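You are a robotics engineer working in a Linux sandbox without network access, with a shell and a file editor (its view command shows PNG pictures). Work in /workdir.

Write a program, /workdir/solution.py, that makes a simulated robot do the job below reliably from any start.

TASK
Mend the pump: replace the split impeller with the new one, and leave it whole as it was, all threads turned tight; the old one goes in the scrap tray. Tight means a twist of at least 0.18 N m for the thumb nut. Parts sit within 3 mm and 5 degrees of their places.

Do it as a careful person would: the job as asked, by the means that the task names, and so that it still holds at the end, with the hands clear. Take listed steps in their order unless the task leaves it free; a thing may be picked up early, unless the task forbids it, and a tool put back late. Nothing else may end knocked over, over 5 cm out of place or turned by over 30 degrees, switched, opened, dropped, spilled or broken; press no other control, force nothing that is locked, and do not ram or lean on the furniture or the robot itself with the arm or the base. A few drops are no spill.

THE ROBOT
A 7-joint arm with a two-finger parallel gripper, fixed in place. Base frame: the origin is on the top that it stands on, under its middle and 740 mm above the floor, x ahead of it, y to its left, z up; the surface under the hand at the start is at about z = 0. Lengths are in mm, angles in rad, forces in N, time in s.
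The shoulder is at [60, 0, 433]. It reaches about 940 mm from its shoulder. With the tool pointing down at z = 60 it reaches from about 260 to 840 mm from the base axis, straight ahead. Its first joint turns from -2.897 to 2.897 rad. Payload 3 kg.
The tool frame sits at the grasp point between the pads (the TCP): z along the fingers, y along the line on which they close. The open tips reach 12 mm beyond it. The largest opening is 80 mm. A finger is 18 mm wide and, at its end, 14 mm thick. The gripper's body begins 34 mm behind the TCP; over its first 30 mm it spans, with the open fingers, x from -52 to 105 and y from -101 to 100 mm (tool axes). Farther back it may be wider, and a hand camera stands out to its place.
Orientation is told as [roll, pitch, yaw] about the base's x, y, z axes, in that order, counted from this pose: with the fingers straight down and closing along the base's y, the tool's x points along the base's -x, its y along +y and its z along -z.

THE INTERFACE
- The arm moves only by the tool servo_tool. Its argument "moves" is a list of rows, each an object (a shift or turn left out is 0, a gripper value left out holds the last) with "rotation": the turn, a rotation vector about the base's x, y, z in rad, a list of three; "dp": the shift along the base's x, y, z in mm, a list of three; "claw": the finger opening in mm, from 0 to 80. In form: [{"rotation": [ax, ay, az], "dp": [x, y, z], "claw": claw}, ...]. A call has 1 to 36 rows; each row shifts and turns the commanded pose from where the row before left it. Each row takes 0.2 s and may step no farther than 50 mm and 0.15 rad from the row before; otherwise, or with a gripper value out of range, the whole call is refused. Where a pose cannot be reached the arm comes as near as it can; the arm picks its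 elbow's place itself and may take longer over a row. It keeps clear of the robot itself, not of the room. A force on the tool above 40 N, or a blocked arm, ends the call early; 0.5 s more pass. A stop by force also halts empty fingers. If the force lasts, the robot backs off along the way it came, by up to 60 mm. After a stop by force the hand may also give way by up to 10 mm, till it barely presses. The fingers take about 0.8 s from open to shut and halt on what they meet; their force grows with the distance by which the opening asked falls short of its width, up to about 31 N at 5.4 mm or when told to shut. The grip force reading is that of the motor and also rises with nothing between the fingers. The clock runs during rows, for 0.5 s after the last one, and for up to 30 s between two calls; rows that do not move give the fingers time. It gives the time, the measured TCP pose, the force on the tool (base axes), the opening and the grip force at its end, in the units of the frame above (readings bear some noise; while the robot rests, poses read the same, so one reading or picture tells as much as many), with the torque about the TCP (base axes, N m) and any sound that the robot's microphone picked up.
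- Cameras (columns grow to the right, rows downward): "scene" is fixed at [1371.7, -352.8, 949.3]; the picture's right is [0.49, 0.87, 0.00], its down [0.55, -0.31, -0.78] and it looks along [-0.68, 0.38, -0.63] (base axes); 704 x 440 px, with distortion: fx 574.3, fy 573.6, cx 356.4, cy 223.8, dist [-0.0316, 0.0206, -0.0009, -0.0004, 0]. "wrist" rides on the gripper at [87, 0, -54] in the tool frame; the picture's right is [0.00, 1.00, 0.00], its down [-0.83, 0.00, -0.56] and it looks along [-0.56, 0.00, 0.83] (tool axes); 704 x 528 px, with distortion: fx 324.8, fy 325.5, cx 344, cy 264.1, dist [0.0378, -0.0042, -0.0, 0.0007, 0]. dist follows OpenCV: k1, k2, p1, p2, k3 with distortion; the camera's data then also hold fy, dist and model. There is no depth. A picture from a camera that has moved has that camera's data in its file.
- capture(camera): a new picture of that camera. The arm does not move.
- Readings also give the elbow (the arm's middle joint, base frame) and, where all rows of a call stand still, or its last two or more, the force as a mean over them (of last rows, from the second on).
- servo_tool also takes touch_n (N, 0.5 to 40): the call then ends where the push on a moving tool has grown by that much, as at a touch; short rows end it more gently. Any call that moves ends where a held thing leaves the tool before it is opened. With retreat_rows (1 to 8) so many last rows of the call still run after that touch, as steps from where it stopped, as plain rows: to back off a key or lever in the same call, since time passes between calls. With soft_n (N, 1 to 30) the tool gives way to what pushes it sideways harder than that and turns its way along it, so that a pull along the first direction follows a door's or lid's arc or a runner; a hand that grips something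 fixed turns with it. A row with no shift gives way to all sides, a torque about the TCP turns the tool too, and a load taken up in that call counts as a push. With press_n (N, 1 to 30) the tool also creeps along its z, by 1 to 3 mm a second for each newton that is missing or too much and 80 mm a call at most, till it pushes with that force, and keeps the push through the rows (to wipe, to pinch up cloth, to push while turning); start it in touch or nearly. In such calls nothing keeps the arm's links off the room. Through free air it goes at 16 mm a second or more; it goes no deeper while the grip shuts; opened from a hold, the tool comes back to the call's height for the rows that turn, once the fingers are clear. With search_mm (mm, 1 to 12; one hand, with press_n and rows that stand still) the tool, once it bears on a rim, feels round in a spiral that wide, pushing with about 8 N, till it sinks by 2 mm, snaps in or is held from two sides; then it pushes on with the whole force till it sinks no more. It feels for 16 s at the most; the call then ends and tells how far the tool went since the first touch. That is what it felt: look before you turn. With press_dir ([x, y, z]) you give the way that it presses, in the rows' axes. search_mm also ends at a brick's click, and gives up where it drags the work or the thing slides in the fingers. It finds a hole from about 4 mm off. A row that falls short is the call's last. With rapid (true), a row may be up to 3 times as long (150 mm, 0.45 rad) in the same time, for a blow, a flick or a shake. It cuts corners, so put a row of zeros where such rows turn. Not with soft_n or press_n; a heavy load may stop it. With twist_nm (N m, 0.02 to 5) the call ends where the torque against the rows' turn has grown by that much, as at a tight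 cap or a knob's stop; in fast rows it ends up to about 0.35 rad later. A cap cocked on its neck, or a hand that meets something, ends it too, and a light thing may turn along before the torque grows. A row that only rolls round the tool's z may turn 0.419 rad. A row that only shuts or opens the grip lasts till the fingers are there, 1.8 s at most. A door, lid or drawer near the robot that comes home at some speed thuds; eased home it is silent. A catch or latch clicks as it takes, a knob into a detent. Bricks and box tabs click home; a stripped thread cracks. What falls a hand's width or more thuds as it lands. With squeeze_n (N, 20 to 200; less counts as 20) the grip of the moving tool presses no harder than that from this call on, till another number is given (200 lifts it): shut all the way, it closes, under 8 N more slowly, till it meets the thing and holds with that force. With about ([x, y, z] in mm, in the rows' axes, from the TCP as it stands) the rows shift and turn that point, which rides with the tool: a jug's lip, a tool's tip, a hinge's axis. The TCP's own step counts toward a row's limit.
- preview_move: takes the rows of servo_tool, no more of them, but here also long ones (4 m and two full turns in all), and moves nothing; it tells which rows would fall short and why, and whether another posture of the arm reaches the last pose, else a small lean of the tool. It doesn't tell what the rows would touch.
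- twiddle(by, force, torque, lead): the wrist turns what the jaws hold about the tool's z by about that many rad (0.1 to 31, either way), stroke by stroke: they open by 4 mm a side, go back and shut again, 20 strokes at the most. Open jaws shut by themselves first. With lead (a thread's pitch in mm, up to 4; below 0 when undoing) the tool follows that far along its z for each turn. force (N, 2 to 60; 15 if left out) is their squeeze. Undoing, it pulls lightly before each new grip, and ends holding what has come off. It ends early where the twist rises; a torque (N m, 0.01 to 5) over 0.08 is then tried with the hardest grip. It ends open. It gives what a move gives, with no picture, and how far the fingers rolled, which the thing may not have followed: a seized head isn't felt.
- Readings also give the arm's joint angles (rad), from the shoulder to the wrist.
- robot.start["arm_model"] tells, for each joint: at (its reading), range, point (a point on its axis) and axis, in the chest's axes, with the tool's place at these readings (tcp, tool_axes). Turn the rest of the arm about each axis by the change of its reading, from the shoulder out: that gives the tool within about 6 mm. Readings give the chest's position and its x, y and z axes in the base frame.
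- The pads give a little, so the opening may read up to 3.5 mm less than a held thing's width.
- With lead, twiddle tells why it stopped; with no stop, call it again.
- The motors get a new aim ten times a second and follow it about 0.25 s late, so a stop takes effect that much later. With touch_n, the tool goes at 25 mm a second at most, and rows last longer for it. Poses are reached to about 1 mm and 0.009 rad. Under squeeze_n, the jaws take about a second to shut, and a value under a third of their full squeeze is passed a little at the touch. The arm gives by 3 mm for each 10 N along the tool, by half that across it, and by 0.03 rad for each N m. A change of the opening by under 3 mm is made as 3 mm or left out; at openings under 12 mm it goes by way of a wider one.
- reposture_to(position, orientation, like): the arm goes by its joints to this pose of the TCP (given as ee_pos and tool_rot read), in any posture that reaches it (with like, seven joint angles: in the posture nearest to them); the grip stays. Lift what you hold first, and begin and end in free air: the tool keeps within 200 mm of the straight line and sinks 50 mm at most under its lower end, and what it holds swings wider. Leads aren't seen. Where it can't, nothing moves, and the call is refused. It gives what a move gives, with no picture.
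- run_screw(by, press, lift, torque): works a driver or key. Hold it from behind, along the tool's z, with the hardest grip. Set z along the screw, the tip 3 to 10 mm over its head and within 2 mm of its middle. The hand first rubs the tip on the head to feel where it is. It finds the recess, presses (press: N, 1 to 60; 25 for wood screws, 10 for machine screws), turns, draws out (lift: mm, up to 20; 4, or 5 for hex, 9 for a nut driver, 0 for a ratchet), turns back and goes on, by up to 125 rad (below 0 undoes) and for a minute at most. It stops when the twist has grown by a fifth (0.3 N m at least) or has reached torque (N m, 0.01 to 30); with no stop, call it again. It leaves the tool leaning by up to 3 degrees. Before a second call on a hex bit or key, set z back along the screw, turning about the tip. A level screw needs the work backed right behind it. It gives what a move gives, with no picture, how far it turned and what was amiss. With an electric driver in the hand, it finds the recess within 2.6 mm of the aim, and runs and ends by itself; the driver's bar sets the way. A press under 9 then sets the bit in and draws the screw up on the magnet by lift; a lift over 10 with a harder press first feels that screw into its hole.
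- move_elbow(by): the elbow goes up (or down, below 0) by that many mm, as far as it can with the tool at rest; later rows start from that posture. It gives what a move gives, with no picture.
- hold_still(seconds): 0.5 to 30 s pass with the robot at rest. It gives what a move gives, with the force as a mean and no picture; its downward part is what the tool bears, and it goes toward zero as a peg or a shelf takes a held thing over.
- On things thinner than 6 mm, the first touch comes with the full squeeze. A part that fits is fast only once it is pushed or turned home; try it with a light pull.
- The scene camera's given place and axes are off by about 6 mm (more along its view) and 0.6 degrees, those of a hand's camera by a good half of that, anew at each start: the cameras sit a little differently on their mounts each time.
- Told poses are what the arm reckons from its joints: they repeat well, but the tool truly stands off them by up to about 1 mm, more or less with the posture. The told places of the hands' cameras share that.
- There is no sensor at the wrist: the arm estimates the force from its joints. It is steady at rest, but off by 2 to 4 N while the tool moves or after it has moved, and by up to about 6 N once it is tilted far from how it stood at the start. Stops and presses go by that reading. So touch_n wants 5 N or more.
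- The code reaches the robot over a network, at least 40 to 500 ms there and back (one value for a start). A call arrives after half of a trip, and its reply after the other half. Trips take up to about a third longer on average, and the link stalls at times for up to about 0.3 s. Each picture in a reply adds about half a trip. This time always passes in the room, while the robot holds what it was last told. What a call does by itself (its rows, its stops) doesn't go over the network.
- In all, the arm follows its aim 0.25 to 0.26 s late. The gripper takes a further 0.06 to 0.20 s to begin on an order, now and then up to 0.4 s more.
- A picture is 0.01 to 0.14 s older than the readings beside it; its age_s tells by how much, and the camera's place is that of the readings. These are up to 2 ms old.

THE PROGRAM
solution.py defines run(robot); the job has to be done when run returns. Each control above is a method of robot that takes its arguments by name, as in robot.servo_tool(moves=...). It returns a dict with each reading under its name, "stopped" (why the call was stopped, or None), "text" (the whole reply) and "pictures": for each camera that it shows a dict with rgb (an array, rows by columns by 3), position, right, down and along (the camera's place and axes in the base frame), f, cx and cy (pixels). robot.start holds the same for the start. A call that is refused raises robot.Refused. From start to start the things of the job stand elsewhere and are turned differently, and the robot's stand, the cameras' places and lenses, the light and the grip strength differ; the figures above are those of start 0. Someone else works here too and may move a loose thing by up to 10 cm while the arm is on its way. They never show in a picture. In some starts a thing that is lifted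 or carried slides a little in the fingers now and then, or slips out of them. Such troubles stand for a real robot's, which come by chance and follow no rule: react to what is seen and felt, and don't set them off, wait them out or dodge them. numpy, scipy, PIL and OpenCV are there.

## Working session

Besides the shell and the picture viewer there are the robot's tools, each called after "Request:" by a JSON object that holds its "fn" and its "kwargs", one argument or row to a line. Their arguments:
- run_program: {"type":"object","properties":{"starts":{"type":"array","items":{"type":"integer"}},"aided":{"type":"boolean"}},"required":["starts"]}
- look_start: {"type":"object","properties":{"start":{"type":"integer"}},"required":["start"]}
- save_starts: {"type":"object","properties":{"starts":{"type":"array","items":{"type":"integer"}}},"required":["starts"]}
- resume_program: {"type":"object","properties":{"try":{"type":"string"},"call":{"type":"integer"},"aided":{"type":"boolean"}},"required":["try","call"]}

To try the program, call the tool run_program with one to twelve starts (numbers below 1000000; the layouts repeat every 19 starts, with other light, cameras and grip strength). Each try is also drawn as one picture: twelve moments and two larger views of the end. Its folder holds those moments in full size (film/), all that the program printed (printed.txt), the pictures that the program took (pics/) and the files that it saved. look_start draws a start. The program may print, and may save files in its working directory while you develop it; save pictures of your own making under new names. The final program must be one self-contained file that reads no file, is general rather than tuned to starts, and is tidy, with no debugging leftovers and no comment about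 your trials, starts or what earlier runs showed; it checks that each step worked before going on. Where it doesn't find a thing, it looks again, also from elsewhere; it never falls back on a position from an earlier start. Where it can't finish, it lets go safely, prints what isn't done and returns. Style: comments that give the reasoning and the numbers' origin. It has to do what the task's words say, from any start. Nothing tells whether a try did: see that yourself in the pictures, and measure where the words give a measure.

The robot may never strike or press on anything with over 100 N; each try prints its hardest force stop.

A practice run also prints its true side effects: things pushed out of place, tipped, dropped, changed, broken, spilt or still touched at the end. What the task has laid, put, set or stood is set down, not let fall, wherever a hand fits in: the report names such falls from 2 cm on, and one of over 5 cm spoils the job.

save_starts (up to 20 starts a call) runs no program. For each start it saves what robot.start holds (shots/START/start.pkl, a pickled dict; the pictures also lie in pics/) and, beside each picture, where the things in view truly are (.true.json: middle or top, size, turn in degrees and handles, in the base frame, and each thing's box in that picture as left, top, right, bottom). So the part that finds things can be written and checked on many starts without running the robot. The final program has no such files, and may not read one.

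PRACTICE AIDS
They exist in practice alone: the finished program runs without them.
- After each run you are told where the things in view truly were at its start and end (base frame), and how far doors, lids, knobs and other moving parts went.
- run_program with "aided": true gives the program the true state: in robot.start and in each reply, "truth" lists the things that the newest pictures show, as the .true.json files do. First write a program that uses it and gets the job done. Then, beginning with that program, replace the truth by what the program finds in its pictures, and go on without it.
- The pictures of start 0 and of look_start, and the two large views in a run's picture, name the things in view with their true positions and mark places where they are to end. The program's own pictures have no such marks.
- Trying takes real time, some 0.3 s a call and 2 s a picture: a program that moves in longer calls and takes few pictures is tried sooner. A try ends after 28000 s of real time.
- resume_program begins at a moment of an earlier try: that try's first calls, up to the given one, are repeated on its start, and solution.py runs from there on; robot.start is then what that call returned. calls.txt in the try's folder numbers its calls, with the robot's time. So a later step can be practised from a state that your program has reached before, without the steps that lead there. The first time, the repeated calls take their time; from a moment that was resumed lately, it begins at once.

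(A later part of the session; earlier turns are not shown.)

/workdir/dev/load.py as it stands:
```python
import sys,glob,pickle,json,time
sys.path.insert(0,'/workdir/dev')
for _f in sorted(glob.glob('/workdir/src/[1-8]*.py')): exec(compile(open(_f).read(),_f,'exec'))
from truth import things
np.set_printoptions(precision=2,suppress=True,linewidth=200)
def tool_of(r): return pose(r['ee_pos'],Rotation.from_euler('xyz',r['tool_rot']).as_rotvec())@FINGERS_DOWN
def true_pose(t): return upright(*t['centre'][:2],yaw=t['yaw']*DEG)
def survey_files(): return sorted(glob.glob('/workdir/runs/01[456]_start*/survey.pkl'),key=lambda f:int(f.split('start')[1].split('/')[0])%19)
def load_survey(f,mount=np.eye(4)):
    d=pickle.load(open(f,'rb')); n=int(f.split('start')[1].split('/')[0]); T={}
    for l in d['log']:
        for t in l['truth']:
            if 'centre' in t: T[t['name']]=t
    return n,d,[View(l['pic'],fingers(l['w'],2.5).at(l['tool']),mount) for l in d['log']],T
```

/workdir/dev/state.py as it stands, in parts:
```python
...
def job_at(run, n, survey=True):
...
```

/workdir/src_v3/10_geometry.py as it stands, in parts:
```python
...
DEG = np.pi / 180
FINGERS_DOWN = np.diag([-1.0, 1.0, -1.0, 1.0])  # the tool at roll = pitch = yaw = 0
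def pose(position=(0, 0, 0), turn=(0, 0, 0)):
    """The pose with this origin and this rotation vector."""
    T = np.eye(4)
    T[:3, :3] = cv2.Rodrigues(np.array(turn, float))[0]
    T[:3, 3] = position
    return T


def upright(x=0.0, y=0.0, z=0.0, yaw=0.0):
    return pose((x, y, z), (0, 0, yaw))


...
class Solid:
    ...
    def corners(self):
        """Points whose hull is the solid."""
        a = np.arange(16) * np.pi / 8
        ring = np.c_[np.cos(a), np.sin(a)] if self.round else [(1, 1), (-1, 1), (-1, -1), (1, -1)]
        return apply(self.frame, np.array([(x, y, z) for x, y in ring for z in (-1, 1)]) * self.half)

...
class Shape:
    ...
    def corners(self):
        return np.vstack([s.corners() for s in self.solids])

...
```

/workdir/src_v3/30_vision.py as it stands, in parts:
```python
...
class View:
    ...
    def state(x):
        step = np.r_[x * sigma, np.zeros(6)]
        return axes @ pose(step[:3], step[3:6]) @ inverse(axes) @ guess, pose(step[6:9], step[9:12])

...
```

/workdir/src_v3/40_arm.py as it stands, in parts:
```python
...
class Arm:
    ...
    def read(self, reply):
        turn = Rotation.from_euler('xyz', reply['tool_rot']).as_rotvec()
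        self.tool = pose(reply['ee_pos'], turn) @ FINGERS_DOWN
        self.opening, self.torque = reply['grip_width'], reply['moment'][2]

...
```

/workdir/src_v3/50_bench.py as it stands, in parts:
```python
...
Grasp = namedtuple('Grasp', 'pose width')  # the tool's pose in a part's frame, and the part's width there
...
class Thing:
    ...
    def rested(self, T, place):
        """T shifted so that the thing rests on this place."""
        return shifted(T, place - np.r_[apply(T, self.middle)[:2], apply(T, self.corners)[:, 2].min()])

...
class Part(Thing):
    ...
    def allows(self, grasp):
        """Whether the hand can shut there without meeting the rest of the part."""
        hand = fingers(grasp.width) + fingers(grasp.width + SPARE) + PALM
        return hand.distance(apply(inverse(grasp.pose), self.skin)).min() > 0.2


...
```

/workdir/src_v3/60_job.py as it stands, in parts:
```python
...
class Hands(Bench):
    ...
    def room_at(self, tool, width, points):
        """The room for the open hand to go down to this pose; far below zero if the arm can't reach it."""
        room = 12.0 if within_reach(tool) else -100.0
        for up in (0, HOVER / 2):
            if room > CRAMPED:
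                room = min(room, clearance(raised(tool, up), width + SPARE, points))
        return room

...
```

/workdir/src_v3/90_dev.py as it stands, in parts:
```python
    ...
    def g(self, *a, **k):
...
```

```bash
cd /workdir && cat > /tmp/e.py <<'E'
exec(open('/workdir/dev/state.py').read())
from scipy.spatial import ConvexHull
run='027_start63'
job=job_at(run,28); th=job.chamber
pts=np.array([[0,0,0.]])
c=th.corners[:,:2]; h=ConvexHull(c)
faces=[]
for eq,s in zip(h.equations,h.simplices):
    a,b=c[s]; L=np.linalg.norm(a-b)
    t=np.dot(np.array([3,0])-a,b-a)/L**2
    if L>14 and 0<t<1: faces.append(np.arctan2(eq[1],eq[0]))
print(np.array(faces)/DEG)
def G(centre,width,pitches,yaws=range(0,360,5)):
    return [Grasp(pose(centre)@upright(yaw=y*DEG)@FINGERS_DOWN@pose(turn=(0,s*p*DEG,0))@upright(z=-b),width) for y in yaws for p in pitches for s in (1,-1) for b in (0,6)]
for f in faces:
    th.pose=th.rested(upright(yaw=180*DEG)@pose(turn=(0,90*DEG,0))@upright(yaw=-f),(520,0,0))
    out=[]
    for name,gs in (('ring',lambda p:G((0,0,18),52,[p])),('ear',lambda p:G((28.3,28.3,18),18,[p])+G((-28.3,-28.3,18),18,[p])),('outlet',lambda p:G((38,0,13),18.2,[p],(0,180)))):
        ok=[p for p in range(40,100,10) if any(job.room_at(th.pose@g.pose,g.width,pts)>-5 and th.allows(g) for g in gs(p))]
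        out.append((name,ok))
    print(round(f/DEG),out)
E
python3 /tmp/e.py; grep -h "SPOT" runs/02[2-7]*/log.txt | grep "fallen True" | grep -o "SPOT [a-z ]* views\|| T [^|]*" | paste - - 2>/dev/null | head -0; for r in runs/02[2-7]*; do awk '/TEST DROP|left the tool/{f=1} f&&/SPOT.*fallen True/{print FILENAME, $0; f=0}' $r/log.txt; done | sed 's/runs.//; s/.log.txt//; s/views 4 fallen True//' | cut -c1-170
```

```text
[ -0.   160.12 109.88 -70.05  30.16]
0 [('ring', [40, 50]), ('ear', [40, 50, 60, 70, 80, 90]), ('outlet', [])]
160 [('ring', []), ('ear', []), ('outlet', [])]
110 [('ring', []), ('ear', [70, 80, 90]), ('outlet', [])]
-70 [('ring', []), ('ear', [70, 80, 90]), ('outlet', [])]
30 [('ring', [40, 50]), ('ear', [40, 50, 60, 70, 80, 90]), ('outlet', [])]
024_start17   SPOT thumb nut  -> True [283.1 354.3  -0.7] yaw -0.0 tilt 0.0 cpu 3.5 | T [283.0, 354.0, 16.0] yaw 121.0 tilt 0 | T [295.0, 445.0, 16.0] yaw -59.0 tilt 0
024_start25   SPOT pump chamber  -> True [550.6 144.2  69.5] yaw -0.4 tilt 0.0 cpu 35.0 | T [557.0, 146.0, 83.0] yaw 0.0 tilt 0
026_start40   SPOT pump chamber  -> True [644.9  99.9  -0.1] yaw -80.1 tilt 0.0 cpu 21.2 | T [647.0, 93.0, 13.0] yaw -80.0 tilt 0
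026_start40   SPOT thumb nut  -> True [462.4 166.7  -0.5] yaw 0.0 tilt 0.0 cpu 5.2 | T [464.0, 167.0, 16.0] yaw -134.0 tilt 0 | T [284.0, 244.0, 16.0] yaw -73.0 tilt 0
026_start40   SPOT thumb nut  -> True [298.1 242.8  -0.4] yaw 0.0 tilt 0.0 cpu 3.7 | T [478.0, 273.0, 118.0] yaw -100.0 tilt 0 | T [299.0, 244.0, 16.0] yaw -70.0 tilt 0
026_start41   SPOT thumb nut  -> True [259.5 464.2  32.7] yaw -180.0 tilt 179.5 cpu 3.9 | T [261.0, 463.0, 16.0] yaw 94.0 tilt 180 | T [145.0, 451.0, 118.0] yaw 45.0 tilt
026_start41   SPOT inlet cover  -> True [ 29.9 375.1   0.1] yaw 60.5 tilt 0.0 cpu 9.0 | T [30.0, 375.0, 11.0] yaw 60.0 tilt 0
026_start41   SPOT split impeller  -> False  cpu 5.6 | T [178.0, 536.0, 21.0] yaw 20.0 tilt 0
026_start42   SPOT new impeller  -> True [215.2 508.9   9.6] yaw 43.5 tilt 0.0 cpu 8.3 | T [216.0, 510.0, 21.0] yaw -77.0 tilt 0
026_start43   SPOT pump chamber  -> True [518.3 337.   -0.5] yaw -5.1 tilt 0.0 cpu 18.9 | T [525.0, 336.0, 13.0] yaw -5.0 tilt 0
026_start43   SPOT split impeller  -> True [446.8 482.2  -0.6] yaw 43.8 tilt 0.0 cpu 6.8 | T [447.0, 482.0, 11.0] yaw 44.0 tilt 0
026_start43   SPOT inlet cover  -> True [381.7 282.9   5.4] yaw 116.4 tilt 179.6 cpu 10.9 | T [381.0, 283.0, 11.0] yaw 26.0 tilt 0
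026_start45   SPOT split impeller  -> True [636.8 249.6  -0.8] yaw -3.2 tilt 0.0 cpu 6.2 | T [637.0, 249.0, 11.0] yaw -4.0 tilt 0
026_start45   SPOT split impeller  -> True [813.8 194.5  24.3] yaw -143.8 tilt 139.5 cpu 6.3 | T [818.0, 189.0, 17.0] yaw -94.0 tilt 135
026_start45   SPOT pump chamber  -> True [557.1  85.4  -0.3] yaw -15.2 tilt 0.0 cpu 26.0 | T [564.0, 83.0, 13.0] yaw -15.0 tilt 0
026_start46   SPOT inlet cover  -> True [405.2  54.8   5.3] yaw -109.0 tilt 179.8 cpu 9.5 | T [406.0, 55.0, 11.0] yaw -19.0 tilt 0
026_start46   SPOT split impeller  -> False  cpu 5.8 | T [589.0, 215.0, 11.0] yaw -46.0 tilt 176
026_start47   SPOT inlet cover  -> True [413.   19.5   5.8] yaw -121.1 tilt 179.7 cpu 10.3 | T [412.0, 20.0, 11.0] yaw -31.0 tilt 0
026_start47   SPOT inlet cover  -> True [450.9 194.9  96. ] yaw -0.3 tilt 0.0 cpu 15.3 | T [450.0, 195.0, 107.0] yaw 0.0 tilt 0
026_start48   SPOT inlet cover  -> True [648.2 145.4   5.5] yaw -107.9 tilt 179.5 cpu 9.6 | T [648.0, 145.0, 11.0] yaw -18.0 tilt 0
026_start48   SPOT split impeller  -> False  cpu 5.7 | T [607.0, 105.0, 14.0] yaw -3.0 tilt 12
026_start49   SPOT thumb nut  -> True [450.1   3.9  -0.6] yaw -0.0 tilt 0.0 cpu 3.1 | T [450.0, 4.0, 16.0] yaw -160.0 tilt 0 | T [422.0, 117.0, 118.0] yaw 0.0 tilt 0
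026_start49   SPOT thumb nut  -> True [506.1  19.3  -0.5] yaw -0.0 tilt 0.0 cpu 3.4 | T [450.0, 4.0, 16.0] yaw -160.0 tilt 0 | T [506.0, 19.0, 16.0] yaw -166.0 tilt 0
026_start49   SPOT inlet cover  -> True [384.5 -69.9   5.7] yaw -130.4 tilt 179.8 cpu 11.4 | T [385.0, -70.0, 11.0] yaw -41.0 tilt 0
026_start50   SPOT inlet cover  -> True [635.4  19.5   5.6] yaw -110.2 tilt 179.8 cpu 12.1 | T [636.0, 19.0, 11.0] yaw -20.0 tilt 0
026_start50   SPOT inlet cover  -> True [599.1 -46.5  21. ] yaw -17.9 tilt 179.6 cpu 10.4 | T [600.0, -46.0, 11.0] yaw -18.0 tilt 180
026_start50   SPOT inlet cover  -> True [596.5  54.1  21.1] yaw 26.9 tilt 179.7 cpu 12.4 | T [596.0, 54.0, 11.0] yaw 27.0 tilt 180
026_start52   SPOT inlet cover  -> True [482.8  33.9   5.9] yaw 74.7 tilt 179.5 cpu 9.2 | T [483.0, 35.0, 11.0] yaw -15.0 tilt 0
026_start52   SPOT pump chamber  -> True [523.7  61.4  13.1] yaw -20.5 tilt 19.4 cpu 31.5 | T [534.0, 59.0, 23.0] yaw -21.0 tilt 19
026_start53   SPOT thumb nut  -> True [400.4  -7.4  -0.6] yaw 0.0 tilt 0.0 cpu 3.0 | T [401.0, -8.0, 16.0] yaw -166.0 tilt 0 | T [322.0, 117.0, 118.0] yaw 0.0 tilt 0
026_start53   SPOT thumb nut  -> True [403.   72.1  -0.6] yaw 0.0 tilt 0.0 cpu 4.4 | T [403.0, 72.0, 16.0] yaw -106.0 tilt 0 | T [591.0, 110.0, 16.0] yaw -138.0 tilt 0
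027_start54   SPOT thumb nut  -> True [734.6   6.7  10.2] yaw -159.9 tilt 80.8 cpu 2.9 | T [719.0, 3.0, 12.0] yaw 102.0 tilt 79 | T [522.0, 66.0, 118.0] yaw 0.0 tilt 0
027_start54   SPOT pump chamber  -> True [455.4 -45.4  -0.7] yaw -19.8 tilt 0.0 cpu 19.9 | T [462.0, -46.0, 13.0] yaw -20.0 tilt 0
027_start54   SPOT inlet cover  -> True [384.3  94.9  -0.6] yaw -60.1 tilt 0.0 cpu 9.8 | T [384.0, 96.0, 11.0] yaw -60.0 tilt 0
027_start54   SPOT thumb nut  -> True [551.3 -44.9  -0.9] yaw -0.0 tilt 0.0 cpu 3.2 | T [578.0, 123.0, 118.0] yaw 168.0 tilt 0 | T [551.0, -44.0, 16.0] yaw -157.0 tilt 0
027_start54   SPOT thumb nut  -> True [507.8  -7.3  31.7] yaw 180.0 tilt 179.0 cpu 3.2 | T [578.0, 123.0, 118.0] yaw 168.0 tilt 0 | T [508.0, -6.0, 16.0] yaw -109.0 tilt 
027_start54   SPOT thumb nut  -> True [541.  -59.7  11.8] yaw 10.8 tilt 88.7 cpu 3.2 | T [578.0, 123.0, 118.0] yaw 168.0 tilt 0 | T [552.0, -46.0, 13.0] yaw -38.0 tilt 90
027_start57   SPOT thumb nut  -> True [568.  -53.7  32. ] yaw 180.0 tilt 179.6 cpu 3.1 | T [568.0, -53.0, 16.0] yaw -176.0 tilt 180 | T [522.0, 116.0, 118.0] yaw 0.0 tilt
027_start57   SPOT split impeller  -> False  cpu 6.0 | T [607.0, 161.0, 21.0] yaw 4.0 tilt 0
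027_start58   SPOT inlet cover  -> True [ 18.3 556.2  -0.3] yaw -52.0 tilt 0.0 cpu 9.9 | T [18.0, 556.0, 11.0] yaw -52.0 tilt 0
027_start58   SPOT pump chamber  -> True [116.5 452.9  -0.2] yaw -83.6 tilt 0.0 cpu 20.4 | T [117.0, 446.0, 13.0] yaw -84.0 tilt 0
027_start58   SPOT split impeller  -> True [219.2 438.5   3.4] yaw -40.0 tilt 0.0 cpu 6.7 | T [219.0, 438.0, 15.0] yaw -40.0 tilt 0
027_start59   SPOT thumb nut  -> True [506.1 105.2  32.4] yaw -180.0 tilt 179.4 cpu 3.3 | T [440.0, 106.0, 16.0] yaw -179.0 tilt 0 | T [505.0, 106.0, 16.0] yaw -71.0 tilt
027_start59   SPOT new impeller  -> True [551.  115.4  -0.1] yaw 25.0 tilt 0.0 cpu 7.9 | T [551.0, 116.0, 11.0] yaw -35.0 tilt 0
027_start59   SPOT new impeller  -> True [670.9 -64.2  23.3] yaw -57.6 tilt 174.3 cpu 6.9 | T [501.0, 48.0, 11.0] yaw -140.0 tilt 180
027_start60   SPOT new impeller  -> True [106.9 608.2  -0.4] yaw 13.9 tilt 0.0 cpu 7.8 | T [105.0, 609.0, 11.0] yaw -166.0 tilt 0
027_start60   SPOT pump chamber  -> True [285.6 305.2  -0.4] yaw 20.2 tilt 0.0 cpu 18.0 | T [291.0, 308.0, 13.0] yaw 20.0 tilt 0
027_start60   SPOT thumb nut  -> True [ 30.5 374.7  -0.6] yaw -0.0 tilt 0.0 cpu 2.6 | T [145.0, 532.0, 118.0] yaw -141.0 tilt 0 | T [29.0, 375.0, 16.0] yaw -38.0 tilt 0
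027_start61   SPOT inlet cover  -> True [203.5 326.7   0.6] yaw 41.1 tilt 0.0 cpu 15.1 | T [204.0, 326.0, 11.0] yaw 41.0 tilt 0
027_start61   SPOT pump chamber  -> True [-55.  375.6   1.1] yaw 40.1 tilt 0.0 cpu 18.6 | T [-49.0, 380.0, 13.0] yaw 40.0 tilt 0
027_start62   SPOT inlet cover  -> True [449.7 200.   -0.5] yaw 20.0 tilt 0.0 cpu 10.3 | T [449.0, 200.0, 11.0] yaw 20.0 tilt 0
027_start62   SPOT pump chamber  -> True [428.3 358.8  25.5] yaw 82.2 tilt 179.3 cpu 19.2 | T [428.0, 366.0, 13.0] yaw 82.0 tilt 180
027_start63   SPOT thumb nut  -> True [707.3 244.6  12.2] yaw -99.1 tilt 76.7 cpu 3.1 | T [707.0, 229.0, 16.0] yaw 148.0 tilt 79 | T [522.0, 116.0, 118.0] yaw 0.0 tilt 0
027_start63   SPOT pump chamber  -> True [ 221.3 -234.3   50.2] yaw 137.0 tilt 151.6 cpu 26.4 | T [607.0, -36.0, 24.0] yaw 125.0 tilt 90
027_start63   SPOT split impeller  -> True [752.1 176.6  24.6] yaw 162.1 tilt 134.5 cpu 6.6 | T [745.0, 173.0, 17.0] yaw 112.0 tilt 135
027_start64   SPOT pump chamber  -> True [516.6 134.3   0. ] yaw 45.3 tilt 0.0 cpu 19.5 | T [521.0, 139.0, 13.0] yaw 45.0 tilt 0
027_start64   SPOT pump chamber  -> True [516.4 134.8  -0. ] yaw 45.2 tilt 0.0 cpu 23.3 | T [521.0, 140.0, 13.0] yaw 45.0 tilt 0
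027_start64   SPOT thumb nut  -> True [511.7  89.7   8.5] yaw 119.0 tilt 77.8 cpu 2.8 | T [507.0, 105.0, 12.0] yaw -144.0 tilt 79 | T [335.0, 246.0, 16.0] yaw -158.0 tilt
027_start64   SPOT thumb nut  -> True [548.  113.5   8.5] yaw -19.9 tilt 77.8 cpu 3.0 | T [563.0, 108.0, 12.0] yaw -99.0 tilt 79 | T [335.0, 246.0, 16.0] yaw -158.0 tilt 
027_start65   SPOT thumb nut  -> True [335.4 194.4  -0.7] yaw -0.0 tilt 0.0 cpu 3.3 | T [501.0, 56.0, 16.0] yaw -158.0 tilt 0 | T [335.0, 195.0, 16.0] yaw -160.0 tilt 0
027_start65   SPOT pump chamber  -> True [550.4 -71.9  -0.1] yaw 52.3 tilt 0.0 cpu 23.4 | T [554.0, -66.0, 13.0] yaw 52.0 tilt 0
027_start65   SPOT new impeller  -> True [489.7 285.   -0.7] yaw 9.1 tilt 0.0 cpu 9.5 | T [490.0, 285.0, 11.0] yaw 129.0 tilt 0awk: fatal: cannot open file `runs/023_start4/log.txt' for reading: No such file or directory
```

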